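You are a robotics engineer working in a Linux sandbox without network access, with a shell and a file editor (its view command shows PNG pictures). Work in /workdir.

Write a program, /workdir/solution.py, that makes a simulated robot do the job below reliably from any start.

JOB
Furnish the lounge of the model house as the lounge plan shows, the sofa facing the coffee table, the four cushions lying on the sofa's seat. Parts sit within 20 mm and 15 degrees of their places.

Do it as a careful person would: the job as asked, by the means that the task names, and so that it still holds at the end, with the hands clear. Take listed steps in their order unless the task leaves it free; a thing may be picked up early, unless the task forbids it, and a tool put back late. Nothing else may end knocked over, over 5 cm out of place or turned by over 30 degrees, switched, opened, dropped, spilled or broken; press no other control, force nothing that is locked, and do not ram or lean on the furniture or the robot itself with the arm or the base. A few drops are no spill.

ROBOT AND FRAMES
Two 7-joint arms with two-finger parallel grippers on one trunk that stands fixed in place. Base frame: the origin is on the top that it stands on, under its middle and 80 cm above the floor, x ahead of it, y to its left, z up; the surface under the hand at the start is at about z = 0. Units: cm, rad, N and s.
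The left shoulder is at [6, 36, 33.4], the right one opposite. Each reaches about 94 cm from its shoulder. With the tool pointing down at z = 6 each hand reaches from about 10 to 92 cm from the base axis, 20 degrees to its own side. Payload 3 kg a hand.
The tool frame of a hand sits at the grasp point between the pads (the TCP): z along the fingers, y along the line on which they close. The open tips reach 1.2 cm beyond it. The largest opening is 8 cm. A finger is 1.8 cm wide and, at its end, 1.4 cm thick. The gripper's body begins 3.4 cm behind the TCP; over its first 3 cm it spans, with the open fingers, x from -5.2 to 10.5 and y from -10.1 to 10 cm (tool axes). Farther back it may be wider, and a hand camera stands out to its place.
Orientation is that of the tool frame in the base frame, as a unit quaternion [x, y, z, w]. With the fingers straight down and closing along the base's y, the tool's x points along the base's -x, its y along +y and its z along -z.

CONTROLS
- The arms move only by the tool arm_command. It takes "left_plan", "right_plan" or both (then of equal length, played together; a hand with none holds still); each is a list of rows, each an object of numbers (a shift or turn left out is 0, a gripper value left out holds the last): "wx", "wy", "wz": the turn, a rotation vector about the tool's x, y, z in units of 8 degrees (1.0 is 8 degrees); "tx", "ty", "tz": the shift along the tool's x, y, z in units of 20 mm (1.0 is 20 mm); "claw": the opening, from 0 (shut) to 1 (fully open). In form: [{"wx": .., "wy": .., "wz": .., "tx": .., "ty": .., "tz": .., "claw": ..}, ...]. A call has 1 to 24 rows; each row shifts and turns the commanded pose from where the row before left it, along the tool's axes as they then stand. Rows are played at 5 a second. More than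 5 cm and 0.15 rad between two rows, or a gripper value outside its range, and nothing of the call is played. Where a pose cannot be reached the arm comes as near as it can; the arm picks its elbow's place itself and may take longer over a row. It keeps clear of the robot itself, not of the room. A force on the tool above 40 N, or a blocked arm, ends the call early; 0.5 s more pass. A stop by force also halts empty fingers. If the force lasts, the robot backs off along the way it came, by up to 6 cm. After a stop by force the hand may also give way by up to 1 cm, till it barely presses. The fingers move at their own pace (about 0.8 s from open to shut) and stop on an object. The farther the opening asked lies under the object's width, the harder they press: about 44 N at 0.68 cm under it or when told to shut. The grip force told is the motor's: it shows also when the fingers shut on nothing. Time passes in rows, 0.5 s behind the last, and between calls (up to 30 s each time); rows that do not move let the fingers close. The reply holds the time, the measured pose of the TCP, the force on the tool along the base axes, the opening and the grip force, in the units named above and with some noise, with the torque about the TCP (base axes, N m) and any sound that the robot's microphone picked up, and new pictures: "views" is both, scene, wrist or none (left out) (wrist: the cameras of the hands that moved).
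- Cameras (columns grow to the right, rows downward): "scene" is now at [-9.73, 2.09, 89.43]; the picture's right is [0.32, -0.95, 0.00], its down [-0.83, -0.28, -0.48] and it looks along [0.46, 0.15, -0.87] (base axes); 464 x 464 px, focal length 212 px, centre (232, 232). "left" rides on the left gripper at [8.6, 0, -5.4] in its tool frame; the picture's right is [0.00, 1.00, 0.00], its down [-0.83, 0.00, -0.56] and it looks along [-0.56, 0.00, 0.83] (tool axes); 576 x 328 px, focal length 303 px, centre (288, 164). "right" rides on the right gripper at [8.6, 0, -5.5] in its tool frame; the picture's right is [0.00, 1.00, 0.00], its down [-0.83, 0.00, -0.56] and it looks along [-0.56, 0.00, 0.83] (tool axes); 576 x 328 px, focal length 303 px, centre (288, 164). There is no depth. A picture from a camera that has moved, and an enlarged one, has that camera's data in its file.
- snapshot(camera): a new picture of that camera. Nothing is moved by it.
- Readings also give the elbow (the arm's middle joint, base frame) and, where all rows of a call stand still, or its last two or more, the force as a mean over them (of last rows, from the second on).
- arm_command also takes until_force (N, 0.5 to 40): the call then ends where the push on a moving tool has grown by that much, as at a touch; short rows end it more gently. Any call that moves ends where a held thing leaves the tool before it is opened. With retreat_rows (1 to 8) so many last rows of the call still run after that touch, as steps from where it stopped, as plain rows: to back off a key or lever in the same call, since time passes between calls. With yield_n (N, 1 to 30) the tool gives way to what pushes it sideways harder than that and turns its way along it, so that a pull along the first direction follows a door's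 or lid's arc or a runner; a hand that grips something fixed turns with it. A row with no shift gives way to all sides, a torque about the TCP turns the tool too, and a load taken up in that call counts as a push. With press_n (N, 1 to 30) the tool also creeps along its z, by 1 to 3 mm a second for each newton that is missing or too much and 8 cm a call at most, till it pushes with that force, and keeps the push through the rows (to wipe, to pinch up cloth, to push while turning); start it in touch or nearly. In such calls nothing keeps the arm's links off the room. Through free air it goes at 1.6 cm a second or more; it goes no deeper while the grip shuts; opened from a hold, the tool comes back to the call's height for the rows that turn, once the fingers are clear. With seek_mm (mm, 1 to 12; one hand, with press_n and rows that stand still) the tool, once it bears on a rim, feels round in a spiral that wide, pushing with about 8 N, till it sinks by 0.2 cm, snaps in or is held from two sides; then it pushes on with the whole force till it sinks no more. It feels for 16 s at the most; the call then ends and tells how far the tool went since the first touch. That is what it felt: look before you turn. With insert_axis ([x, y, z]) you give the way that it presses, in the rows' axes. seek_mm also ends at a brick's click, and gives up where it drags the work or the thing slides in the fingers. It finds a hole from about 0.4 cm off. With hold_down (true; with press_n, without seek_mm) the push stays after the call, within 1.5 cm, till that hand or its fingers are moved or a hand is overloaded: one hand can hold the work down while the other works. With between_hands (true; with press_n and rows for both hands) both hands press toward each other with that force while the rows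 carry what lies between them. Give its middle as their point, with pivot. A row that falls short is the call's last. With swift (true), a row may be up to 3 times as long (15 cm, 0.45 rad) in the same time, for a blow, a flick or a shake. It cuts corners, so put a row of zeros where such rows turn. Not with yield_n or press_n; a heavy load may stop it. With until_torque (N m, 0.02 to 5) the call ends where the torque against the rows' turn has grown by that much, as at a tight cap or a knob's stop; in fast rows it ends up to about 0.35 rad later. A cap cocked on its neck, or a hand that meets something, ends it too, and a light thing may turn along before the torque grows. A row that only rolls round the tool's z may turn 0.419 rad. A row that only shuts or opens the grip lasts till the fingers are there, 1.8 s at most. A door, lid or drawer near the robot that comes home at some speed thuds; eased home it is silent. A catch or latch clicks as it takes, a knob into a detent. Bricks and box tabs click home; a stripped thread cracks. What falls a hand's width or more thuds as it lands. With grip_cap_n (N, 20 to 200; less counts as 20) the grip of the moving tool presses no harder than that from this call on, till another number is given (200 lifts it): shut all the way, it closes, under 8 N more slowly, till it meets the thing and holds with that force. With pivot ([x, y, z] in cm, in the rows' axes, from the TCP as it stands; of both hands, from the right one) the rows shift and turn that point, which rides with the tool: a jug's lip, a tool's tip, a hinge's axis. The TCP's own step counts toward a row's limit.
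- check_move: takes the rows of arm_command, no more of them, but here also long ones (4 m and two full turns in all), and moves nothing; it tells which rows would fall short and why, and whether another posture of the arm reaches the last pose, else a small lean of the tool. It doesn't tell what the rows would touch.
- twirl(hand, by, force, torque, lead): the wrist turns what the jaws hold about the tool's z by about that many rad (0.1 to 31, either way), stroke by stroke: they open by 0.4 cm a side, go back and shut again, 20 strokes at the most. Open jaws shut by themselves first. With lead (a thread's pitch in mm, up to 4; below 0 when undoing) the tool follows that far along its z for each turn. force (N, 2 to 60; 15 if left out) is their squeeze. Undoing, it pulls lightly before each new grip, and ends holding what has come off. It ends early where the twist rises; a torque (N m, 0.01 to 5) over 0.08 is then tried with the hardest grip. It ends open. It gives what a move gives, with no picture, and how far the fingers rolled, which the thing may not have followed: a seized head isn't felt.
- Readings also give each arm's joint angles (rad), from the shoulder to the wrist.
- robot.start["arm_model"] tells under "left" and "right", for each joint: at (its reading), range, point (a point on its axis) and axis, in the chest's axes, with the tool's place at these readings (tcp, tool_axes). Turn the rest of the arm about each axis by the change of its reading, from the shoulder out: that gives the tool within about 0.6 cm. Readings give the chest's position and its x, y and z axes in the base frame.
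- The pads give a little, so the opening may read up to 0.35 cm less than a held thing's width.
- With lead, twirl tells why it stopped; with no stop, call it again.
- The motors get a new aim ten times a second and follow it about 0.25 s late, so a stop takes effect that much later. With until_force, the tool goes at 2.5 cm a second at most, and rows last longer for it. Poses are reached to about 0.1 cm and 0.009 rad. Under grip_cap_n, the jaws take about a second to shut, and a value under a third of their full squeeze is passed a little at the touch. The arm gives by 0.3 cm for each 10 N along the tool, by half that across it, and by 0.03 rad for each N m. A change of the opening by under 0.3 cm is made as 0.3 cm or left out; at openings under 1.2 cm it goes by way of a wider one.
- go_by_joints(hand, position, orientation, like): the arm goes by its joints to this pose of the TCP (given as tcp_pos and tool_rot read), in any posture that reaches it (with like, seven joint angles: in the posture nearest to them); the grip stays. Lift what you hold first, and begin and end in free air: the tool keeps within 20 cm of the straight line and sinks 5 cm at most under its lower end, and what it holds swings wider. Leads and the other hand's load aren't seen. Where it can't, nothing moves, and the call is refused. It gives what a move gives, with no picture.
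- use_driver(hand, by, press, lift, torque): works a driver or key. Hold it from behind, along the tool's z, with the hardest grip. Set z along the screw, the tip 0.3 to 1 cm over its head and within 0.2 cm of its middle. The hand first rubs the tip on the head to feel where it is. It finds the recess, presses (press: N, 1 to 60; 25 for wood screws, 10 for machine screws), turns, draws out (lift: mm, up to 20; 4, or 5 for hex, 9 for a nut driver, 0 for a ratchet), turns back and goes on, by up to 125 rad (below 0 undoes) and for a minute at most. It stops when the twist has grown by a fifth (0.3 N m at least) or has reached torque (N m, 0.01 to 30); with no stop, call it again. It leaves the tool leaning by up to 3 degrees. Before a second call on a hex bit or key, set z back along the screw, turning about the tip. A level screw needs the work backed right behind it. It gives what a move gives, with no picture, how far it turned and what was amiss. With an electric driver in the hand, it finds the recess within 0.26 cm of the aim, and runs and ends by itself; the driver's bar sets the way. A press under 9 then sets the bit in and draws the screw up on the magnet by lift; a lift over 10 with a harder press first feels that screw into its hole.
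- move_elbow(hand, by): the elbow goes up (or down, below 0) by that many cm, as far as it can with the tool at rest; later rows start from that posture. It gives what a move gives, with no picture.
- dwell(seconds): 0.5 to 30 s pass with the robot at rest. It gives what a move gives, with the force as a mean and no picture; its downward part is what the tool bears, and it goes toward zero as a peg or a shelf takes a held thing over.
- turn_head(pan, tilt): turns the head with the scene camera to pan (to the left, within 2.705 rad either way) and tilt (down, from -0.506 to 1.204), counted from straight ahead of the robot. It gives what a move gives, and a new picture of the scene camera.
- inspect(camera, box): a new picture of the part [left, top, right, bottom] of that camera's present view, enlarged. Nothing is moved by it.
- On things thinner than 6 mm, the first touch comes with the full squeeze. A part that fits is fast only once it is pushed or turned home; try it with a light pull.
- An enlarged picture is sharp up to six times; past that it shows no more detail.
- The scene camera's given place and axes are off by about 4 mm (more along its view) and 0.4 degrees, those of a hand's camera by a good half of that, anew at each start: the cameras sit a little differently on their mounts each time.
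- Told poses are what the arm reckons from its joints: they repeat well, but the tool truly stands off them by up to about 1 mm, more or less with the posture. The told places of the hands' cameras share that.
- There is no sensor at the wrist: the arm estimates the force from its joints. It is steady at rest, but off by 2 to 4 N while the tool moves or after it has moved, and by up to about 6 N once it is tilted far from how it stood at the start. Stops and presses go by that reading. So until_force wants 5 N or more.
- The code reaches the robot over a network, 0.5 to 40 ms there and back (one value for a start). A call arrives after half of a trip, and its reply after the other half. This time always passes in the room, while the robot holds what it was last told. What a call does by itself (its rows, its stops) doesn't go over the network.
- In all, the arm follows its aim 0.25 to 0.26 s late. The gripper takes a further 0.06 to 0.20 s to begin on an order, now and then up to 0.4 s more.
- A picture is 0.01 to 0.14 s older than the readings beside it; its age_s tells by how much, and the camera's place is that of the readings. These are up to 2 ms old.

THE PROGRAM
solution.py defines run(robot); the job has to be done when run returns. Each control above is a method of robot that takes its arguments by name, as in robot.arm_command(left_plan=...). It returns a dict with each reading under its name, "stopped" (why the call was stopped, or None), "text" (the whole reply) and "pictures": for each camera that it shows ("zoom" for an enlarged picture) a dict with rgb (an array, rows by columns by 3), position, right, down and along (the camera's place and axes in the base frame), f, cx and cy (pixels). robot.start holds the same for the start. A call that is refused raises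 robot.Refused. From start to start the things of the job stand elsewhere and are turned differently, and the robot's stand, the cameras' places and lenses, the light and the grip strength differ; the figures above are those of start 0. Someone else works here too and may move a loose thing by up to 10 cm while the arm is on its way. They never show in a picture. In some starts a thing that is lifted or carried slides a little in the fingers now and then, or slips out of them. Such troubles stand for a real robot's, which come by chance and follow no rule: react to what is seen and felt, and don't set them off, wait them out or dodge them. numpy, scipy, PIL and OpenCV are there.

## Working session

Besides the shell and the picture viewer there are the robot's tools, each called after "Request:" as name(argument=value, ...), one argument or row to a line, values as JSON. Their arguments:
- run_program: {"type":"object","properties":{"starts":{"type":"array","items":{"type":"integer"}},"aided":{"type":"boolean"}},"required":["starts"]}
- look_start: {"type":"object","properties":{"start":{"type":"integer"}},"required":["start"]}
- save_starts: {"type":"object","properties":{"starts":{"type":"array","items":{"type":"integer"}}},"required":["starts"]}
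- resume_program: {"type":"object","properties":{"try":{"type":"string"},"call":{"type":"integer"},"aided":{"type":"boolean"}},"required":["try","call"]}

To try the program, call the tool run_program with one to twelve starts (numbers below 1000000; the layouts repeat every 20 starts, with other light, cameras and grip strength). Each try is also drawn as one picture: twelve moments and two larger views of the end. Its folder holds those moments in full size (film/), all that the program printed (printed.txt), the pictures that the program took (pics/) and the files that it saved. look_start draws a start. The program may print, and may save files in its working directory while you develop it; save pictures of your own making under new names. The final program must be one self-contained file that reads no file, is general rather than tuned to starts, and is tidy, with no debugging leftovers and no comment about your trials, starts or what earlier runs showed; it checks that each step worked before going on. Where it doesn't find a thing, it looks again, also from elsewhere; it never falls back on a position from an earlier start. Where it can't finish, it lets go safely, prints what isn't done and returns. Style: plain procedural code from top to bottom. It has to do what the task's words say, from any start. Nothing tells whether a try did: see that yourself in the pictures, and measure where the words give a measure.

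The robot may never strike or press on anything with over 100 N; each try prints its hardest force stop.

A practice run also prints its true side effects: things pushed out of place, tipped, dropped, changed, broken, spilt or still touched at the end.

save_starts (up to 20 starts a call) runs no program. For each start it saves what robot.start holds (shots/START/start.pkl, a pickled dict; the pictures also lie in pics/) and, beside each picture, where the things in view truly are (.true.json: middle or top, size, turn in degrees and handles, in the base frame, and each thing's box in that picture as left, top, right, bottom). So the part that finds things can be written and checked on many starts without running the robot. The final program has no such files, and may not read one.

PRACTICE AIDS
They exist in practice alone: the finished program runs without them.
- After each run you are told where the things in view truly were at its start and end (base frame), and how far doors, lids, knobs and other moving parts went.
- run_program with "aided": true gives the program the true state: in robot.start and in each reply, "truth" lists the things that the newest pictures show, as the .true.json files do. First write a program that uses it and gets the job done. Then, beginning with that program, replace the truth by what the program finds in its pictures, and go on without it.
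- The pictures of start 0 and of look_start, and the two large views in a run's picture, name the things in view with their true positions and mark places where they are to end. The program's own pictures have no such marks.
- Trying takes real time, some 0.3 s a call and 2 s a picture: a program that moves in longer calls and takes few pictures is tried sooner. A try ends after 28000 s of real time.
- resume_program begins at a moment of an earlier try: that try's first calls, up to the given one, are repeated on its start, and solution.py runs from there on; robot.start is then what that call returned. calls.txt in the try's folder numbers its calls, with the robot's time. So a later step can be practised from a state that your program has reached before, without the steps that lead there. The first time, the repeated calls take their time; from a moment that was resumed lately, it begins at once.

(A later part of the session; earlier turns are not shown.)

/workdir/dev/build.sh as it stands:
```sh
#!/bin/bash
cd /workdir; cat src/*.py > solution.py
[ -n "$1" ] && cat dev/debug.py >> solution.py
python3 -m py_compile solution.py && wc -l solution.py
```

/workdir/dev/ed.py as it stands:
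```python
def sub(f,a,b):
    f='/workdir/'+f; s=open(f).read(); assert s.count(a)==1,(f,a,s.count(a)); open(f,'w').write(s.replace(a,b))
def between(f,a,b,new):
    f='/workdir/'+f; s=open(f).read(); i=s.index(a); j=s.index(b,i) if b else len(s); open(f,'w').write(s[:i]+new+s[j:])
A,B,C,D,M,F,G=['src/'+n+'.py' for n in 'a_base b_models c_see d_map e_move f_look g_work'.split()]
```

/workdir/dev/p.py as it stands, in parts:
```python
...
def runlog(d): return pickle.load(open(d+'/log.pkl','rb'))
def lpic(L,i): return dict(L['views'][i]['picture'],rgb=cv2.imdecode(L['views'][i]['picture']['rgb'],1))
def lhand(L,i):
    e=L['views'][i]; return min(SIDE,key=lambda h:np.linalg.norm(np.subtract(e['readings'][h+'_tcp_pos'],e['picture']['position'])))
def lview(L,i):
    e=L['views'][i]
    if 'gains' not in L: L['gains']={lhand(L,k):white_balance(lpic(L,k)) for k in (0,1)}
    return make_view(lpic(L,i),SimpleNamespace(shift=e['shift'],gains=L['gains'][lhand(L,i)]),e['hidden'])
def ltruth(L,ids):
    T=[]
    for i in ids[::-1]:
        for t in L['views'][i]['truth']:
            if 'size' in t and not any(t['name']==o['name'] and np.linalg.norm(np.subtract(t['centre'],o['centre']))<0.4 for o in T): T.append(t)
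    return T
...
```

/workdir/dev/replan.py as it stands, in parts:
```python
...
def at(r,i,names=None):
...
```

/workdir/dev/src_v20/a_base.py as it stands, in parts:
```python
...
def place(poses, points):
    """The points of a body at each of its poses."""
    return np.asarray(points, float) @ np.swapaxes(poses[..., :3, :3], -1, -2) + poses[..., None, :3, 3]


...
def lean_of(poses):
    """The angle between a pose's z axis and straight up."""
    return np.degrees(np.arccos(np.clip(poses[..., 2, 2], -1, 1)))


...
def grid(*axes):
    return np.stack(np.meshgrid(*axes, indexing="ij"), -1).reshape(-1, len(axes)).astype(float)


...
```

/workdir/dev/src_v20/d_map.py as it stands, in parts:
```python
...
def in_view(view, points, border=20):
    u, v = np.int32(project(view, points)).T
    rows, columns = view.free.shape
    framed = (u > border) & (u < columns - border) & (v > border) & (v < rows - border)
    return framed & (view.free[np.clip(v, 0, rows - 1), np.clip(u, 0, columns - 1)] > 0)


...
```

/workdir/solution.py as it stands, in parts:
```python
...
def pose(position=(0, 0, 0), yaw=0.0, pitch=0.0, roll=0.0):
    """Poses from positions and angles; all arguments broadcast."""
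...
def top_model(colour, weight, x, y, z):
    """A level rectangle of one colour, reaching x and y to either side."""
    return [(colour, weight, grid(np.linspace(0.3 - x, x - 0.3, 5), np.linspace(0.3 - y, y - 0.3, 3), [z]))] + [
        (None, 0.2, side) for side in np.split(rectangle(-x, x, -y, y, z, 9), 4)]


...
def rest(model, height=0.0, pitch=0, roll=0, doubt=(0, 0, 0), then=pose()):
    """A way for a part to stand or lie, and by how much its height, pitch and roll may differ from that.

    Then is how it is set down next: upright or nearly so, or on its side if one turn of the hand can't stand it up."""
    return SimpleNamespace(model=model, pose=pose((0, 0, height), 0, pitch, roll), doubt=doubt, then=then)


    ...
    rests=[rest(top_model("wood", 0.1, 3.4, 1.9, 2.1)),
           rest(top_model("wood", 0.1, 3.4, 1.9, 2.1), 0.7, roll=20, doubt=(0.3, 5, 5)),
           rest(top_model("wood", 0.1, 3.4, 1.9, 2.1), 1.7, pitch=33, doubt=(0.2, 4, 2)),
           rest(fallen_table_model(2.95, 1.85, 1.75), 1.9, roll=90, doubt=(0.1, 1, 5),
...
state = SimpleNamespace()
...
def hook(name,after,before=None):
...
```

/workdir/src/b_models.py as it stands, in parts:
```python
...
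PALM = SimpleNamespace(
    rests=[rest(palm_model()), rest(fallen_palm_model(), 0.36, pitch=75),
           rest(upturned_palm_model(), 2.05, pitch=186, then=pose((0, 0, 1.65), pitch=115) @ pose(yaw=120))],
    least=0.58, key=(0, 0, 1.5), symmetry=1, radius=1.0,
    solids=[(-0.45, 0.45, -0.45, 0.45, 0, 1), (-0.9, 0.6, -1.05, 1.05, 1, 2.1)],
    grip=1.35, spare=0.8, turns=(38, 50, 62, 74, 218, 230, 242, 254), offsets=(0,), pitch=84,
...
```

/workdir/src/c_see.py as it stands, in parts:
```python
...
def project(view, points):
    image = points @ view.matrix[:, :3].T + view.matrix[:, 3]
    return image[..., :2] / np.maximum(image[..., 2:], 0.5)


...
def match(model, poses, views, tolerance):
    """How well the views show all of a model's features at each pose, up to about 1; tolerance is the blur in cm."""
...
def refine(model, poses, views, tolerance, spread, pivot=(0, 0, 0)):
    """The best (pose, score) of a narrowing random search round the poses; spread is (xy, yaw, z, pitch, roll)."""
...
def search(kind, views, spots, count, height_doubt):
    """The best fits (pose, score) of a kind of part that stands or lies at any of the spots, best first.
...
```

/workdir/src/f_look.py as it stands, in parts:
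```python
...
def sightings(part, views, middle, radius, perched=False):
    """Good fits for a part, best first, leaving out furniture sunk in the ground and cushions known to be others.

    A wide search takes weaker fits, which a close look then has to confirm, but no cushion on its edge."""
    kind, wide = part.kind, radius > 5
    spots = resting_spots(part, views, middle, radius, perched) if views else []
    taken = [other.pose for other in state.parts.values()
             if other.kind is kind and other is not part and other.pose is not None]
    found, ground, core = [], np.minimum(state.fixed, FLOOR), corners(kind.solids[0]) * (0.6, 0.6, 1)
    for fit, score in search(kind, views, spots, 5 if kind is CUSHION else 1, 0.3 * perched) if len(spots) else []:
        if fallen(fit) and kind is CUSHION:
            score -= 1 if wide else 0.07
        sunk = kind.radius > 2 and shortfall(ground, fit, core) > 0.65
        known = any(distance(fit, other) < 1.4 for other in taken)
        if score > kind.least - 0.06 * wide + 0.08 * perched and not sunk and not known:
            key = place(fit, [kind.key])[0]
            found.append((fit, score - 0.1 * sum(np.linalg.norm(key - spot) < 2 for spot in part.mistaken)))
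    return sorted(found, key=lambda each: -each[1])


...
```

View /workdir/v/a.png

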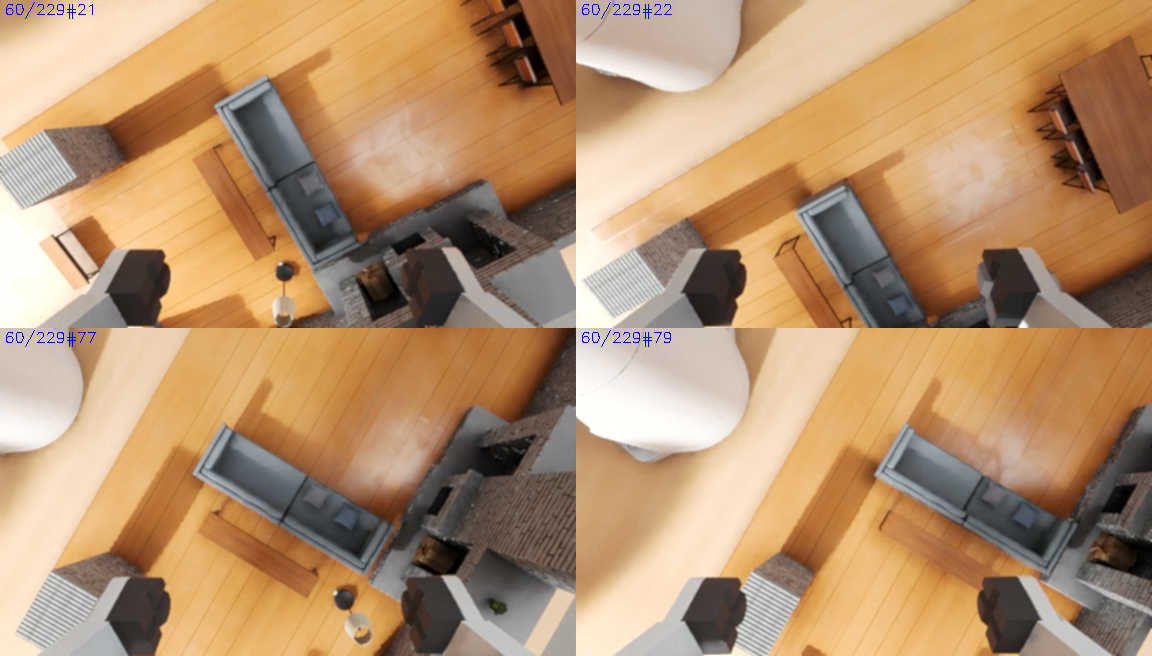

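```bash
cd /workdir && python3 - <<'E'
exec(open('/workdir/dev/ed.py').read())
sub(B,'rest(top_model("wood", 0.1, 3.4, 1.9, 2.1), 0.7, roll=20','rest(top_model("wood", 0.03, 3.4, 1.9, 2.1), 0.7, roll=20')
sub(B,'rest(top_model("wood", 0.1, 3.4, 1.9, 2.1), 1.7, pitch=33','rest(top_model("wood", 0.03, 3.4, 1.9, 2.1), 1.7, pitch=33')
E
cat > dev/cap2.py <<'E'


def _mem(*a,**k):
    if getattr(DB,'once',0): return
    DB.once=1; p=state.parts['coffee table']; p.pose=None; p.last_seen=np.array([35,17.,2.1])
    for colour in ('blue','grey'):
        a,b=[q for q in state.parts.values() if colour in q.name]
        if b.pose is not None and b.pose[2,3]>2:
            a.pose,b.pose,a.last_seen,b.last_seen=b.pose,a.pose,b.last_seen,a.last_seen
hook('survey',_mem)
def _cap(*a,**k):
    if DB.calls>480: raise SystemExit('cap')
hook('scan',lambda *a,**k:None,_cap)
E
dev/build.sh debug && cat dev/cap2.py >> solution.py && python3 -m py_compile solution.py
```

```text
1375 solution.py
```

Request:
resume_program(
  try="059_start229",
  call=565,
  aided=true,
)

```text
start 229: the program crashed; ended at 1594 s after 506 calls; force stops 0; side effects: none; picture: runs/061_start229/film.png
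truly, at the start (base frame, cm): miniature grey sofa middle [25.0, 53.0, 3.2], turned 0.0 degrees; miniature console table middle [30.8, 10.3, 1.9], turned -94.0 degrees; miniature coffee table middle [33.4, 2.3, 1.1], turned 84.0 degrees; model house middle [40.0, 51.0, 20.6], turned -90.0 degrees; miniature dining chair middle [37.4, 66.0, 3.5], turned -90.0 degrees; miniature dining table middle [37.8, 69.4, 3.4], turned -90.0 degrees; miniature dining chair middle [34.0, 65.8, 3.5], turned -90.0 degrees; miniature dining chair middle [40.9, 65.9, 3.5], turned -91.0 degrees; miniature box tree middle [54.7, 41.3, 12.8], turned -90.0 degrees; keep box lid middle [60.6, -10.0, 5.9], turned to -0.0 degrees (shut 0.0, open 105.0); miniature dining chair middle [37.5, 73.3, 3.5], turned 89.0 degrees; miniature rug middle [57.4, 6.2, 0.1], its own corners [[50.4, 11.6, 0.1], [50.3, 1.8, 0.1], [64.2, 1.0, 0.1], [64.3, 10.8, 0.1]], 100% lying open; miniature dining chair middle [34.1, 73.4, 3.5], turned 91.0 degrees; miniature dining chair middle [40.8, 73.6, 3.5], turned 90.0 degrees; miniature log middle [53.9, 42.8, 4.7], turned -90.0 degrees; miniature log middle [54.0, 43.5, 4.4], turned -90.0 degrees
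truly, at the end (base frame, cm): miniature grey sofa middle [38.9, 40.8, 3.2], turned -91.0 degrees; miniature cushion middle [32.7, 41.9, 3.7], turned 179.0 degrees; miniature cushion middle [36.6, 41.9, 3.7], turned -90.0 degrees; miniature cushion middle [40.5, 41.9, 3.7], turned 179.0 degrees; miniature cushion middle [44.4, 41.9, 3.7], turned -91.0 degrees; miniature console table middle [38.6, 34.2, 3.1], turned -91.0 degrees; miniature potted palm middle [20.3, 4.6, 1.1], turned -107.0 degrees; miniature floor lamp middle [49.1, 33.8, 5.4], turned -88.0 degrees; miniature coffee table middle [38.9, 49.0, 2.3], turned 89.0 degrees; model house middle [40.0, 51.0, 20.6], turned -90.0 degrees; miniature lamp switch middle [47.8, 34.1, 1.5], slid to 0.0 (shut 0.0, open 0.4); miniature dining table middle [37.8, 69.4, 3.4], turned -90.0 degrees; miniature armchair middle [42.5, 8.5, 1.8], turned 5.0 degrees; miniature rug middle [57.4, 6.2, 0.1], its own corners [[50.4, 11.6, 0.1], [50.3, 1.8, 0.1], [64.2, 1.0, 0.1], [64.3, 10.8, 0.1]], 100% lying open; miniature armchair middle [43.0, 0.5, 1.8], turned -10.0 degrees
truly, parts that move: keep box lid turns from 0 (shut) to 105 (open) degrees: -0 at the start, -0 to -0 on the way, -0 at the end; miniature lamp switch slides from 0 (shut) to 4 (open) mm: 0 at the start, 0 to 0 on the way, 0 at the end; curing box door turns from 0 (shut) to 115 (open) degrees: 0 at the start, 0 to 0 on the way, 0 at the end
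The coffee table slipped out of the fingers.
The back grey cushion slipped out of the fingers.
cap
```

```bash
cd /workdir; grep -a "plan\|MOVED\|pick\|STOP\|END\|glance coffee\|search coffee\|search.*palm\|HOUSE" runs/061_start229/log.txt | cut -c1-170 | head -90
```

```text
[ 22]    search coffee table 0.59 err 9.56,-42.46,0.11 yaw -1 lean 91/25; 0.59
[ 32]    search coffee table 0.63 err -0.22,0.00,-0.05 yaw 0 lean 27/25; 0.55
[ 42]    search coffee table 0.64 err -0.20,0.04,-0.08 yaw 0 lean 27/25; 0.59
[ 62]    search coffee table 0.71 err 16.39,48.60,2.39 yaw -5 lean 46/25; 0.68
[ 72]    search coffee table 0.75 err 0.10,2.49,-0.36 yaw -3 lean 26/25; 0.73
[ 73]  plan coffee table direct/via [4.4, 7.7, 12.7] left pick [34.9, 13.1, 2.7] yaw -90 lean 25 drop [38.8, 49.0, 3.2] yaw -90 lean 0
[ 76]   glance coffee table #28 0.62 err -0.05,0.08,0.06 yaw -0 lean 25/25 
[ 82]   pick ok w 6.68
[ 84]    STOP arm_command stopped in row 13 (left hand): the held thing left the tool; the commanded pose is now the measured one w [5.21, 7.94]
[ 89] MOVED coffee table False t=220 clock 1073
[ 99]    search coffee table 0.78 err -0.20,-0.18,-0.05 yaw -0 lean 0/0; 0.72
[100]  plan coffee table direct/via [2.8, 5.8, 139.1] left pick [40.5, 20.4, 3.2] yaw -38 lean 0 drop [38.8, 49.0, 3.2] yaw -0 lean 0
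[103]   glance coffee table #33 0.92 err -0.12,0.06,-0.05 yaw 0 lean 0/0 
[109]   pick ok w 3.74
[114]    STOP arm_command stopped in row 11 (left hand): the force on the tool changed by as much as was asked; the commanded pose now lies on the row's line, as far alon
[120]   glance coffee table #34 0.92 err -0.11,-0.04,-0.05 yaw 1 lean 0/0 
[120] MOVED coffee table True t=257 clock 1120
[141]  plan back grey cushion direct/via [9.2, 12.3, 16.9] left pick [33.6, -10.2, 1.2] yaw -104 lean 0 drop [40.6, 41.8, 4.5] yaw -0 lean 0
[149]   pick ok w 1.93
[152]    STOP arm_command stopped in row 7 (left hand): the held thing left the tool; the commanded pose is now the measured one w [0.0, 7.94]
[157] MOVED back grey cushion False t=297 clock 1175
[167]  plan back grey cushion direct/via [17.2, 15.5, 19.2] NONE
[228]  plan front grey cushion direct/via [19.8, 18.2, 23.2] left pick [40.5, 41.9, 4.5] yaw -0 lean 0 drop [31.7, 5.8, 1.2] yaw -0 lean 0
[236]   pick ok w 1.93
[248] MOVED front grey cushion False t=384 clock 1271
[259]  plan front grey cushion direct/via [6.3, 9.5, 14.5] left pick [31.6, 5.6, 1.5] yaw 0 lean 24 drop [36.6, 41.9, 4.8] yaw 90 lean 24
[267]   pick ok w 1.93
[279] MOVED front grey cushion True t=419 clock 1315
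[295]  plan front blue cushion direct/via [9.5, 11.6, 16.6] left pick [28.6, -9.3, 1.5] yaw -91 lean 24 drop [32.8, 41.9, 4.8] yaw -0 lean 24
[304]   pick ok w 1.93
[316] MOVED front blue cushion True t=466 clock 1379
[427] HOUSE CHECK 0.87 [39.74, 50.9, 0.0] 0.2 was [39.81, 50.8, 0.0] -0.09
[437]    search coffee table 0.79 err -0.10,-0.24,-0.05 yaw 0 lean 0/0; 0.74
[451]  plan back grey cushion direct/via [17.3, 15.5, 19.7] right pick [37.6, 13.1, 1.4] yaw 81 lean 12 drop [35.7, -6.2, 1.4] yaw 45 lean 12
[460]   pick ok w 1.93
[471] MOVED back grey cushion False t=598 clock 1534
[485]  plan back grey cushion direct/via [9.2, 12.2, 17.2] left pick [35.6, -6.4, 1.2] yaw -45 lean 0 drop [40.6, 41.8, 4.5] yaw -1 lean 0
[494]   pick ok w 1.93
[506] MOVED back grey cushion True t=645 clock 1594
[506] END t=645 cpu=168 rss=323
```

```bash
cd /workdir && grep -a -n -i "palm" runs/061_start229/log.txt | cut -c1-170 | head -20; sed -n '/^\[316\] MOVED/,/^\[437\]/p' runs/061_start229/log.txt | grep -a "scan" | cut -c1-120
```

```text
[326]  scan [51.7, -2.2, 0.0] 1 0 views [86, 87, 88, 89]
[336]  scan [40.7, 1.8, 0.0] 1 0 views [90, 91, 92, 93]
[346]  scan [29.7, 1.8, 0.0] 1 0 views [94, 95, 96, 97]
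[356]  scan [18.7, 1.8, 0.0] 1 0 views [98, 99, 100, 101]
[366]  scan [31.8, 40.8, 1.2] 1 0 views [102, 103, 104, 105]
[377]  scan [51.7, -2.2, 0.0] 1 -90 views [106, 107, 108, 109]
[387]  scan [40.7, 1.8, 0.0] 1 -90 views [110, 111, 112, 113]
[397]  scan [29.7, 1.8, 0.0] 1 -90 views [114, 115, 116, 117]
[407]  scan [18.7, 1.8, 0.0] 1 -90 views [118, 119, 120, 121]
[417]  scan [31.8, 40.8, 1.2] 1 -90 views [122, 123, 124, 125]
[427]  scan [28.8, 26.8, 1.2] 1 0 views [126, 127, 128, 129]
[437]  scan [39.8, 40.8, 3.0] 1.4 90 views [130, 131, 132, 133]
```

```bash
cd /workdir && cat > /tmp/q.py <<'E'
exec(open('dev/replan.py').read())
r='runs/061_start229'; L=runlog(r); E=[e for e in L['events'] if e[0]=='scan' and len(e[1])==4]
ims=[]; T=pose((20.3,4.6,0),-17)
for e in E:
    V=[lview(L,k) for k in e[1]]
    if sum(in_view(v,T[None,:3,3],8)[0] for v in V)<3: continue
    seeds=pose(grid(np.arange(-.6,.61,.2),np.arange(-.6,.61,.2),[0]))@T
    P,s=refine(PALM.rests[0].model,seeds,V,.15,(.15,15,0,0,0),(0,0,1.5))
    key=PALM.rests[0].model[0][2][:,:3].mean(0)
    kd=match([('leaf',1,key[None]*(0,0,1))],pose(P[:3,3]+grid(np.arange(-.6,.61,.3),np.arange(-.6,.61,.3),[0])),V,.3).max()
    print(e[1][0],'zoom',e[3],lhand(L,e[1][0]),'score %.2f keyed %.2f'%(s,kd),[round(float(match([f],P[None],V,.05)[0]),2) for f in PALM.rests[0].model],L['gains'][lhand(L,e[1][0])].round(2))
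    u,w=np.int32(project(V[0],place(P,[(0,0,1.2)]))[0]); im=np.pad(lpic(L,e[1][0])['rgb'],((30,30),(30,30),(0,0)))[w:w+60,u:u+60]
    lf=np.pad(V[0].colours['leaf'],30)[w:w+60,u:u+60]
    if im.shape[:2]==(60,60): ims.append(np.vstack([cv2.resize(im[...,::-1],(180,180),interpolation=cv2.INTER_NEAREST),cv2.resize(np.uint8(np.dstack([lf]*3)*255),(180,180),interpolation=cv2.INTER_NEAREST)]))
cv2.imwrite('v/a.png',np.hstack(ims[:8]))
E
python3 /tmp/q.py
```

```text
12 zoom 1 left score 0.48 keyed 0.41 [0.38, 1.0, 0.05, 0.45] [1.01 1.01 0.99]
16 zoom 1 left score 0.46 keyed 0.57 [0.35, 1.0, 0.05, 0.46] [1.01 1.01 0.99]
56 zoom 1 left score 0.48 keyed 0.43 [0.39, 1.0, 0.03, 0.41] [1.01 1.01 0.99]
60 zoom 1 left score 0.47 keyed 0.55 [0.36, 1.0, 0.06, 0.45] [1.01 1.01 0.99]
80 zoom 2.0 left score 0.76 keyed 0.57 [0.76, 1.0, 0.41, 0.43] [1.01 1.01 0.99]
94 zoom 1 left score 0.47 keyed 0.42 [0.36, 1.0, 0.05, 0.44] [1.01 1.01 0.99]
98 zoom 1 left score 0.47 keyed 0.53 [0.35, 1.0, 0.05, 0.46] [1.01 1.01 0.99]
110 zoom 1 left score 0.44 keyed 0.49 [0.35, 1.0, 0.03, 0.3] [1.01 1.01 0.99]
114 zoom 1 left score 0.49 keyed 0.40 [0.42, 1.0, 0.03, 0.38] [1.01 1.01 0.99]
118 zoom 1 left score 0.49 keyed 0.58 [0.38, 1.0, 0.05, 0.46] [1.01 1.01 0.99]
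126 zoom 1 left score 0.34 keyed 0.28 [0.19, 1.0, 0.02, 0.37] [1.01 1.01 0.99]
```

View /workdir/v/a.png

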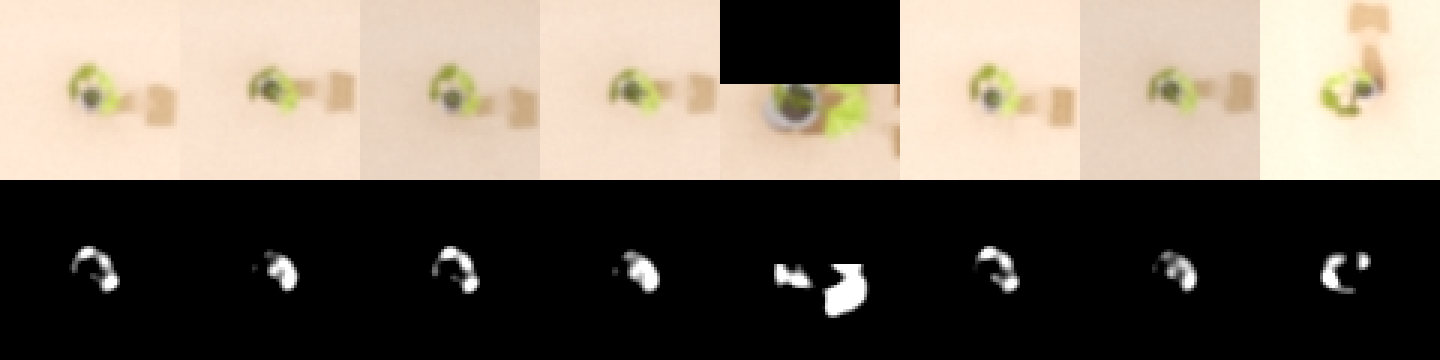

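```bash
cd /workdir && cat > /tmp/q.py <<'E'
import glob,re,collections,numpy as np
best=collections.defaultdict(dict); false=collections.defaultdict(list)
for f in sorted(glob.glob('runs/0[3-6]*/log.txt')):
    r=f.split('/')[1]; n=0; wide=False; seen=False
    for l in open(f,errors='ignore'):
        if ' scan ' in l: n+=1; wide=bool(re.search(r'\] 1 -?\d+ views',l))
        if n>5: break
        m=re.search(r'search ([a-z ]+?) (\d\.\d\d.*)',l)
        if m and wide:
            for s,x,y in re.findall(r'(\d\.\d\d) err (-?[\d.]+),(-?[\d.]+)',m.group(2)):
                if np.hypot(float(x),float(y))<.8: best[m.group(1)][r]=max(best[m.group(1)].get(r,0),float(s))
                else: false[m.group(1)].append(float(s))
    if n>5:
        for k in ('potted palm','floor lamp','cushion','coffee table','console table','grey sofa'): best[k].setdefault(r,0)
for k,v in best.items():
    x=np.array(list(v.values())); print(k,len(x),'true pct',np.percentile(x,(10,50)).round(2),'lowest',sorted((s,r[:3]+'/'+r[9:]) for r,s in v.items())[:9],'false',len(false[k]),np.sort(false[k])[-4:])
E
python3 /tmp/q.py
```

```text
cushion 86 true pct [0.86 0.89] lowest [(0, '050/203'), (0, '051/203'), (0, '054/191'), (0.82, '061/229'), (0.83, '060/229'), (0.84, '043/175'), (0.85, '033/129'), (0.85, '044/183'), (0.85, '053/183')] false 4 [0.52 0.52 0.53 0.53]
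floor lamp 86 true pct [0.63 0.68] lowest [(0, '050/203'), (0, '051/203'), (0, '054/191'), (0.58, '053/181'), (0.59, '052/181'), (0.61, '052/180'), (0.62, '033/141'), (0.62, '042/161'), (0.63, '030/121')] false 88 [0.57 0.57 0.59 0.59]
coffee table 86 true pct [0.64 0.93] lowest [(0, '050/203'), (0, '051/203'), (0, '054/191'), (0, '055/186'), (0, '056/186'), (0, '057/186'), (0, '058/186'), (0.64, '036/123'), (0.64, '061/229')] false 55 [0.8  0.8  0.82 0.83]
console table 86 true pct [0.74 0.9 ] lowest [(0, '050/203'), (0, '051/203'), (0, '054/191'), (0.65, '034/136'), (0.71, '055/186'), (0.71, '056/186'), (0.72, '060/229'), (0.73, '038/3'), (0.73, '061/229')] false 118 [0.67 0.67 0.67 0.68]
potted palm 86 true pct [0.59 0.71] lowest [(0, '054/191'), (0, '060/229'), (0, '061/229'), (0.56, '033/129'), (0.56, '053/183'), (0.57, '058/186'), (0.58, '044/183'), (0.58, '052/189'), (0.59, '038/3')] false 0 []
grey sofa 84 true pct [0.85 0.86] lowest [(0, '050/203'), (0, '051/203'), (0, '054/191'), (0.83, '043/178'), (0.84, '031/108'), (0.84, '033/120'), (0.84, '039/151'), (0.85, '030/100'), (0.85, '030/102')] false 0 []
```

```bash
cd /workdir && python3 - <<'E'
exec(open('/workdir/dev/ed.py').read())
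sub(F,'''        if score > kind.least - 0.06 * wide + 0.08 * perched and not sunk and not known:
''','''        if score > least and not sunk and not known:
''')
sub(F,'''    kind, wide = part.kind, radius > 5
''','''    kind, wide = part.kind, radius > 5
    least = kind.least + 0.08 * perched - wide * (0.22 if kind is PALM else 0.06)
''')
sub(F,'''    A wide search takes weaker fits, which a close look then has to confirm, but no cushion on its edge."""''',
'''    A wide search takes weaker fits, most of all of the palm's thin leaves, and a close look then has to confirm them.
    It takes no cushion on its edge."""''')
E
awk 'length>120' src/*.py
cat > /tmp/q.py <<'E'
exec(open('dev/replan.py').read())
for r in sys.argv[1:]:
    r='runs/'+r; L=runlog(r); E=[e for e in L['events'] if e[0]=='scan' and len(e[1])==4][:5]; t=0; f=[]
    for e in E:
        at(r,e[1][-1]); p=state.parts['palm']; T=ltruth(L,[k for x in E for k in x[1]]); V=[lview(L,k) for k in e[1]]
        for q in state.parts.values(): q.pose=None
        for P,s in sightings(p,V,e[2],28):
            near=min(T,key=lambda t:np.linalg.norm(np.subtract(t['centre'],P[:3,3])[:2]))
            if 'palm' in near['name']: t=max(t,s)
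            else: f.append((round(float(s),2),near['name'][10:],round(float(lean_of(P)))))
    print(r,'true %.2f'%t,sorted(f)[::-1][:3],flush=True)
E
(python3 /tmp/q.py 061_start229 053_start183 052_start189 058_start186 053_start181 > /tmp/o1 2>&1 & python3 /tmp/q.py 053_start199 053_start194 053_start195 052_start180 052_start198 > /tmp/o2 2>&1; wait); cat /tmp/o1 /tmp/o2
```

```text
runs/061_start229 true 0.48 []
runs/053_start183 true 0.56 [(0.42, 'log', 75), (0.42, 'log', 0), (0.41, 'log', 75)]
runs/052_start189 true 0.58 [(0.42, 'log', 0), (0.41, 'console table', 0)]
runs/058_start186 true 0.57 []
runs/053_start181 true 0.63 []
runs/053_start199 true 0.79 [(0.44, 'log', 0)]
runs/053_start194 true 0.72 []
runs/053_start195 true 0.77 [(0.43, 'log', 75), (0.43, 'log', 75), (0.42, 'log', 0)]
runs/052_start180 true 0.69 [(0.37, 'armchair', 0)]
runs/052_start198 true 0.72 [(0.39, 'armchair', 0), (0.37, 'p box', 0)]
```

```bash
cd /workdir && dev/build.sh && awk 'length>120' solution.py; rm -rf dev/src_v21; cp -r src dev/src_v21
```

```text
1303 solution.py
```

Request:
run_program(
  starts=[249,214,215,216,217,220],
)

```text
start 249: the program ran to its end; ended at 872 s after 489 calls; force stops 0; side effects: none; picture: runs/062_start249/film.png
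truly, at the start (base frame, cm): miniature grey sofa middle [25.0, 53.0, 3.2], turned 0.0 degrees; miniature console table middle [30.8, 10.3, 1.9], turned -94.0 degrees; miniature floor lamp middle [20.6, 12.0, 4.2], turned 78.0 degrees; miniature coffee table middle [33.4, 2.3, 1.1], turned 84.0 degrees; miniature box tree middle [54.7, 41.3, 12.8], turned -90.0 degrees; model house middle [40.0, 51.0, 20.6], turned -90.0 degrees; miniature log middle [53.9, 42.8, 4.7], turned -90.0 degrees; miniature log middle [54.0, 43.5, 4.4], turned -90.0 degrees; miniature log middle [53.7, 42.0, 4.4], turned -90.0 degrees; miniature log middle [53.7, 43.4, 3.5], turned -90.0 degrees; miniature log middle [54.0, 41.5, 3.4], turned -90.0 degrees; miniature dining chair middle [40.9, 65.9, 3.5], turned -91.0 degrees; miniature dining table middle [37.8, 69.4, 3.4], turned -90.0 degrees; miniature dining chair middle [34.0, 65.8, 3.5], turned -90.0 degrees; miniature rug middle [57.4, 6.2, 0.1], its own corners [[50.4, 11.6, 0.1], [50.3, 1.8, 0.1], [64.2, 1.0, 0.1], [64.3, 10.8, 0.1]], 100% lying open; keep box lid middle [60.6, -10.0, 5.9], turned to -0.0 degrees (shut 0.0, open 105.0)
truly, at the end (base frame, cm): miniature grey sofa middle [39.2, 40.8, 3.2], turned -90.0 degrees; miniature cushion middle [33.3, 42.1, 3.7], turned -180.0 degrees; miniature cushion middle [40.9, 42.1, 3.7], turned -90.0 degrees; miniature cushion middle [37.0, 42.2, 3.7], turned 90.0 degrees; miniature cushion middle [44.8, 42.1, 3.7], turned 0.0 degrees; miniature console table middle [39.1, 34.4, 3.1], turned -90.0 degrees; miniature potted palm middle [42.5, 34.4, 6.0], turned -92.0 degrees; miniature floor lamp middle [48.9, 34.3, 5.4], turned -96.0 degrees; miniature coffee table middle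 [39.0, 49.3, 2.3], turned 90.0 degrees
truly, parts that move: keep box lid turns from 0 (shut) to 105 (open) degrees: -0 at the start, -0 to -0 on the way, -0 at the end; curing box door turns from 0 (shut) to 115 (open) degrees: 0 at the start, 0 to 0 on the way, 0 at the end; miniature lamp switch slides from 0 (shut) to 4 (open) mm: 0 at the start, 0 to 0 on the way, 0 at the end
The lounge is furnished as the plan shows.

start 214: the program ran to its end; ended at 989 s after 609 calls; force stops 1, the hardest at 40 N; side effects: none; picture: runs/062_start214/film.png
truly, at the start (base frame, cm): miniature grey sofa middle [30.0, 28.0, 3.2], turned 0.0 degrees; miniature console table middle [35.4, -14.5, 1.9], turned -74.0 degrees; miniature floor lamp middle [24.5, -26.7, 4.2], turned -151.0 degrees; miniature coffee table middle [36.0, -21.5, 1.1], turned -93.0 degrees; miniature box tree middle [59.7, 16.3, 12.8], turned -90.0 degrees; model house middle [45.0, 26.0, 20.6], turned -90.0 degrees; miniature log middle [58.7, 17.0, 4.4], turned -90.0 degrees; miniature log middle [58.9, 17.8, 4.7], turned -90.0 degrees; miniature log middle [59.0, 18.5, 4.4], turned -90.0 degrees; miniature log middle [59.0, 16.5, 3.4], turned -90.0 degrees; miniature log middle [58.7, 18.4, 3.5], turned -90.0 degrees; miniature log middle [58.7, 17.7, 3.4], turned -90.0 degrees; miniature log middle [58.9, 19.0, 3.4], turned -90.0 degrees; keep box lid middle [65.6, -35.0, 5.9], turned to -0.0 degrees (shut 0.0, open 105.0); curing box door middle [51.0, -69.6, 15.2], turned to 0.0 degrees (shut 0.0, open 115.0); resin armchair print middle [48.5, -46.1, 2.2], turned 0.0 degrees
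truly, at the end (base frame, cm): miniature grey sofa middle [44.2, 15.7, 3.2], turned -90.0 degrees; miniature cushion middle [38.2, 17.1, 3.7], turned 180.0 degrees; miniature cushion middle [46.1, 17.0, 3.7], turned 0.0 degrees; miniature cushion middle [42.1, 17.1, 3.7], turned 0.0 degrees; miniature cushion middle [49.8, 17.0, 3.7], turned 0.0 degrees; miniature console table middle [43.9, 9.3, 3.1], turned -90.0 degrees; miniature potted palm middle [47.6, 9.4, 6.0], turned -90.0 degrees; miniature floor lamp middle [54.7, 9.2, 5.4], turned -90.0 degrees; miniature coffee table middle [44.1, 24.3, 2.3], turned -90.0 degrees
truly, parts that move: keep box lid turns from 0 (shut) to 105 (open) degrees: -0 at the start, -0 to -0 on the way, -0 at the end; curing box door turns from 0 (shut) to 115 (open) degrees: 0 at the start, 0 to 0 on the way, 0 at the end; engraver hood turns from 0 (shut) to 135 (open) degrees: -0 at the start, -0 to -0 on the way, -0 at the end; right work clamp turns from 0 (shut) to 90 (open) degrees: 90 at the start, 90 to 90 on the way, 90 at the end; miniature lamp switch slides from 0 (shut) to 4 (open) mm: 0 at the start, 0 to 0 on the way, 0 at the end
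The lounge is furnished as the plan shows.

start 215: the program ran to its end; ended at 910 s after 512 calls; force stops 0; side effects: none; picture: runs/062_start215/film.png
truly, at the start (base frame, cm): miniature grey sofa middle [30.0, 28.0, 3.2], turned 0.0 degrees; miniature console table middle [32.7, -15.8, 1.9], turned -89.0 degrees; miniature floor lamp middle [45.7, -31.7, 4.2], turned 35.0 degrees; miniature coffee table middle [38.9, -21.8, 1.1], turned -91.0 degrees; keep box lid middle [65.6, -35.0, 5.9], turned to -0.0 degrees (shut 0.0, open 105.0); miniature box tree middle [59.7, 16.3, 12.8], turned -90.0 degrees; wooden keep box middle [66.0, -35.0, 2.8], turned -90.0 degrees; floor veneer strip middle [52.0, -35.7, 0.1], turned 2.0 degrees; floor veneer strip middle [52.0, -32.5, 0.1], turned 0.0 degrees; resin armchair print middle [48.5, -46.1, 2.2], turned 0.0 degrees; sanding block middle [66.0, -48.5, 1.5], turned 0.0 degrees; miniature armchair middle [48.0, -24.5, 1.8], turned -10.0 degrees; steel drip tray middle [48.5, -49.6, 0.6], turned -90.0 degrees; miniature rug middle [62.4, -18.8, 0.1], its own corners [[55.4, -13.3, 0.1], [55.3, -23.2, 0.1], [69.2, -24.0, 0.1], [69.3, -14.2, 0.1]], 100% lying open; resin footstool print middle [48.5, -53.6, 1.5], turned 0.0 degrees; soft dusting brush middle [37.5, -39.6, 0.5], turned -1.0 degrees
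truly, at the end (base frame, cm): miniature grey sofa middle [44.1, 15.6, 3.2], turned -91.0 degrees; miniature cushion middle [38.0, 17.2, 3.7], turned 90.0 degrees; miniature cushion middle [46.0, 17.0, 3.7], turned -90.0 degrees; miniature cushion middle [42.0, 17.3, 3.7], turned -90.0 degrees; miniature cushion middle [49.6, 16.9, 3.7], turned -1.0 degrees; miniature console table middle [43.9, 9.6, 3.1], turned 90.0 degrees; miniature potted palm middle [47.4, 9.7, 6.0], turned -90.0 degrees; miniature floor lamp middle [54.1, 9.0, 5.4], turned -88.0 degrees; miniature coffee table middle [43.9, 24.3, 2.3], turned -91.0 degrees
truly, parts that move: keep box lid turns from 0 (shut) to 105 (open) degrees: -0 at the start, -0 to -0 on the way, -0 at the end; engraver hood turns from 0 (shut) to 135 (open) degrees: -0 at the start, -0 to -0 on the way, -0 at the end; right work clamp turns from 0 (shut) to 90 (open) degrees: 90 at the start, 90 to 90 on the way, 90 at the end; curing box door turns from 0 (shut) to 115 (open) degrees: 0 at the start, 0 to 0 on the way, 0 at the end; miniature lamp switch slides from 0 (shut) to 4 (open) mm: -0 at the start, -0 to -0 on the way, 0 at the end
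The lounge is furnished as the plan shows.

start 216: the program ran to its end; ended at 865 s after 498 calls; force stops 0; side effects: none; picture: runs/062_start216/film.png
truly, at the start (base frame, cm): miniature grey sofa middle [30.0, 28.0, 3.2], turned 0.0 degrees; miniature console table middle [36.6, -15.0, 1.9], turned -89.0 degrees; miniature floor lamp middle [41.5, -33.1, 4.2], turned 6.0 degrees; miniature coffee table middle [38.7, -22.4, 1.1], turned 17.0 degrees; keep box lid middle [65.6, -35.0, 5.9], turned to -0.0 degrees (shut 0.0, open 105.0); wooden keep box middle [66.0, -35.0, 2.8], turned -90.0 degrees; floor veneer strip middle [52.0, -32.5, 0.1], turned 0.0 degrees; miniature armchair middle [48.0, -24.5, 1.8], turned -10.0 degrees; floor veneer strip middle [52.0, -35.7, 0.1], turned 2.0 degrees; model house middle [45.0, 26.0, 20.6], turned -90.0 degrees; miniature rug middle [62.4, -18.8, 0.1], its own corners [[55.4, -13.3, 0.1], [55.3, -23.2, 0.1], [69.2, -24.0, 0.1], [69.3, -14.2, 0.1]], 100% lying open; resin armchair print middle [48.5, -46.1, 2.2], turned 0.0 degrees; sanding block middle [66.0, -48.5, 1.5], turned 0.0 degrees; miniature armchair middle [47.5, -16.5, 1.8], turned 5.0 degrees; steel drip tray middle [48.5, -49.6, 0.6], turned -90.0 degrees; soft dusting brush middle [37.5, -39.6, 0.5], turned -1.0 degrees
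truly, at the end (base frame, cm): miniature grey sofa middle [43.8, 16.0, 3.2], turned -90.0 degrees; miniature cushion middle [37.7, 17.2, 3.7], turned -90.0 degrees; miniature cushion middle [45.8, 17.3, 3.7], turned 91.0 degrees; miniature cushion middle [41.4, 17.2, 3.7], turned 0.0 degrees; miniature cushion middle [49.3, 17.4, 3.7], turned -90.0 degrees; miniature console table middle [43.8, 9.5, 3.1], turned -89.0 degrees; miniature potted palm middle [47.2, 9.7, 6.0], turned -91.0 degrees; miniature floor lamp middle [53.9, 9.3, 5.4], turned -91.0 degrees; miniature coffee table middle [44.0, 24.5, 2.3], turned 90.0 degrees
truly, parts that move: keep box lid turns from 0 (shut) to 105 (open) degrees: -0 at the start, -0 to -0 on the way, -0 at the end; engraver hood turns from 0 (shut) to 135 (open) degrees: -0 at the start, -0 to -0 on the way, -0 at the end; right work clamp turns from 0 (shut) to 90 (open) degrees: 90 at the start, 90 to 90 on the way, 90 at the end; curing box door turns from 0 (shut) to 115 (open) degrees: 0 at the start, 0 to 0 on the way, 0 at the end; miniature lamp switch slides from 0 (shut) to 4 (open) mm: 0 at the start, 0 to 0 on the way, 0 at the end
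The fingers didn't get hold of the front grey cushion.
The lounge is furnished as the plan shows.

start 217: the program ran to its end; ended at 803 s after 456 calls; force stops 0; side effects: none; picture: runs/062_start217/film.png
truly, at the start (base frame, cm): miniature grey sofa middle [30.0, 28.0, 3.2], turned 0.0 degrees; miniature console table middle [36.8, -13.5, 1.9], turned -90.0 degrees; miniature floor lamp middle [37.1, -35.1, 4.2], turned 18.0 degrees; miniature coffee table middle [49.5, -32.6, 1.1], turned 179.0 degrees; miniature box tree middle [59.7, 16.3, 12.8], turned -90.0 degrees; keep box lid middle [65.5, -35.0, 5.9], turned to -0.0 degrees (shut 0.0, open 105.0); floor veneer strip middle [52.0, -35.7, 0.1], turned 2.0 degrees; floor veneer strip middle [52.0, -32.5, 0.1], turned 0.0 degrees; miniature armchair middle [48.0, -24.5, 1.8], turned -10.0 degrees; resin armchair print middle [48.5, -46.1, 2.2], turned 0.0 degrees; miniature log middle [58.9, 17.8, 4.7], turned -90.0 degrees; miniature log middle [58.7, 17.0, 4.4], turned -90.0 degrees; miniature log middle [59.0, 18.5, 4.4], turned -90.0 degrees; wooden keep box middle [66.0, -35.0, 2.8], turned -90.0 degrees; soft dusting brush middle [37.5, -39.6, 0.5], turned -1.0 degrees; miniature log middle [58.7, 18.4, 3.5], turned -90.0 degrees
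truly, at the end (base frame, cm): miniature grey sofa middle [44.1, 15.6, 3.2], turned -91.0 degrees; miniature cushion middle [38.2, 17.0, 3.7], turned -1.0 degrees; miniature cushion middle [46.0, 16.8, 3.7], turned -90.0 degrees; miniature cushion middle [41.8, 17.0, 3.7], turned -90.0 degrees; miniature cushion middle [49.6, 16.6, 3.7], turned 179.0 degrees; miniature console table middle [43.9, 9.1, 3.1], turned -90.0 degrees; miniature potted palm middle [47.4, 9.2, 6.0], turned -92.0 degrees; miniature floor lamp middle [54.3, 9.0, 5.4], turned -94.0 degrees; miniature coffee table middle [43.8, 24.2, 2.3], turned -91.0 degrees
truly, parts that move: keep box lid turns from 0 (shut) to 105 (open) degrees: -0 at the start, -0 to -0 on the way, -0 at the end; engraver hood turns from 0 (shut) to 135 (open) degrees: -0 at the start, -0 to -0 on the way, -0 at the end; right work clamp turns from 0 (shut) to 90 (open) degrees: 90 at the start, 90 to 90 on the way, 90 at the end; curing box door turns from 0 (shut) to 115 (open) degrees: 0 at the start, 0 to 0 on the way, 0 at the end; miniature lamp switch slides from 0 (shut) to 4 (open) mm: 0 at the start, 0 to 0 on the way, 0 at the end
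The lounge is furnished as the plan shows.

start 220: the program ran to its end; ended at 777 s after 470 calls; force stops 0; side effects: none; picture: runs/062_start220/film.png
truly, at the start (base frame, cm): miniature grey sofa middle [30.0, 48.0, 3.2], turned 0.0 degrees; miniature cushion middle [50.0, -13.0, 0.5], turned 49.0 degrees; miniature console table middle [37.3, 5.3, 1.9], turned -90.0 degrees; miniature coffee table middle [39.2, -7.4, 1.1], turned 11.0 degrees; miniature armchair middle [48.0, -4.5, 1.8], turned -10.0 degrees; miniature armchair middle [47.5, 3.5, 1.8], turned 5.0 degrees; miniature box tree middle [59.7, 36.3, 12.8], turned -90.0 degrees; keep box lid middle [65.6, -15.0, 5.9], turned to -0.0 degrees (shut 0.0, open 105.0); floor veneer strip middle [52.3, -11.7, 0.1], turned 4.0 degrees; floor veneer strip middle [52.0, -15.7, 0.1], turned 2.0 degrees; miniature rug middle [62.4, 1.2, 0.1], its own corners [[55.4, 6.7, 0.1], [55.3, -3.2, 0.1], [69.2, -4.0, 0.1], [69.3, 5.8, 0.1]], 100% lying open; wooden keep box middle [66.0, -15.0, 2.8], turned -90.0 degrees; soft dusting brush middle [37.5, -19.6, 0.5], turned -1.0 degrees; model house middle [45.0, 46.0, 20.6], turned -90.0 degrees; resin armchair print middle [48.5, -26.1, 2.2], turned 0.0 degrees; miniature log middle [58.7, 37.0, 4.4], turned -90.0 degrees
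truly, at the end (base frame, cm): miniature grey sofa middle [44.0, 35.9, 3.2], turned -90.0 degrees; miniature cushion middle [49.6, 37.2, 3.7], turned 0.0 degrees; miniature cushion middle [41.9, 37.3, 3.7], turned 90.0 degrees; miniature cushion middle [45.9, 37.3, 3.7], turned -180.0 degrees; miniature cushion middle [38.0, 37.0, 3.7], turned -90.0 degrees; miniature console table middle [44.0, 29.5, 3.1], turned -90.0 degrees; miniature potted palm middle [47.3, 29.5, 6.0], turned -90.0 degrees; miniature floor lamp middle [54.3, 29.2, 5.4], turned -90.0 degrees; miniature coffee table middle [44.0, 44.2, 2.3], turned 90.0 degrees
truly, parts that move: keep box lid turns from 0 (shut) to 105 (open) degrees: -0 at the start, -0 to -0 on the way, -0 at the end; curing box door turns from 0 (shut) to 115 (open) degrees: 0 at the start, 0 to 0 on the way, 0 at the end; miniature lamp switch slides from 0 (shut) to 4 (open) mm: 0 at the start, 0 to 0 on the way, 0 at the end
The lounge is furnished as the plan shows.
```

```bash
cd /workdir; diff <(cat src/*.py) solution.py && echo same; cat dev/ends.py; python3 dev/ends.py runs/062_start*; grep -v "s [a-z_]*$" runs/062_start214/calls.txt | head; head -3 runs/062_start214/calls.txt; ls runs/062_start214 runs/062_start214/film
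```

```text
same
# dev/ends.py RUNDIR... : the first picture of each run's last lounge check
import sys,glob,cv2,numpy as np
ims=[]
for r in sys.argv[1:]:
    f=sorted(glob.glob(r+'/pics/*.png'),key=lambda s:int(s.split('/')[-1].split('_')[0]))[-4]
    im=cv2.resize(cv2.imread(f),(576,328)); cv2.putText(im,r[5:],(4,16),0,.55,(255,0,0),2); ims.append(im)
while len(ims)%3: ims.append(ims[0]*0)
cv2.imwrite('v/a.png',np.vstack([np.hstack(ims[i:i+3]) for i in range(0,len(ims),3)]))
1 1.5 s arm_command
2 2.5 s arm_command
3 5.8 s arm_command
runs/062_start214:
calls.txt
film
film.png
pics
printed.txt
solution.py

runs/062_start214/film:
00_0s.png
01_50s.png
02_114s.png
03_176s.png
04_226s.png
05_287s.png
06_361s.png
07_449s.png
08_555s.png
09_650s.png
10_803s.png
11_989s.png
```

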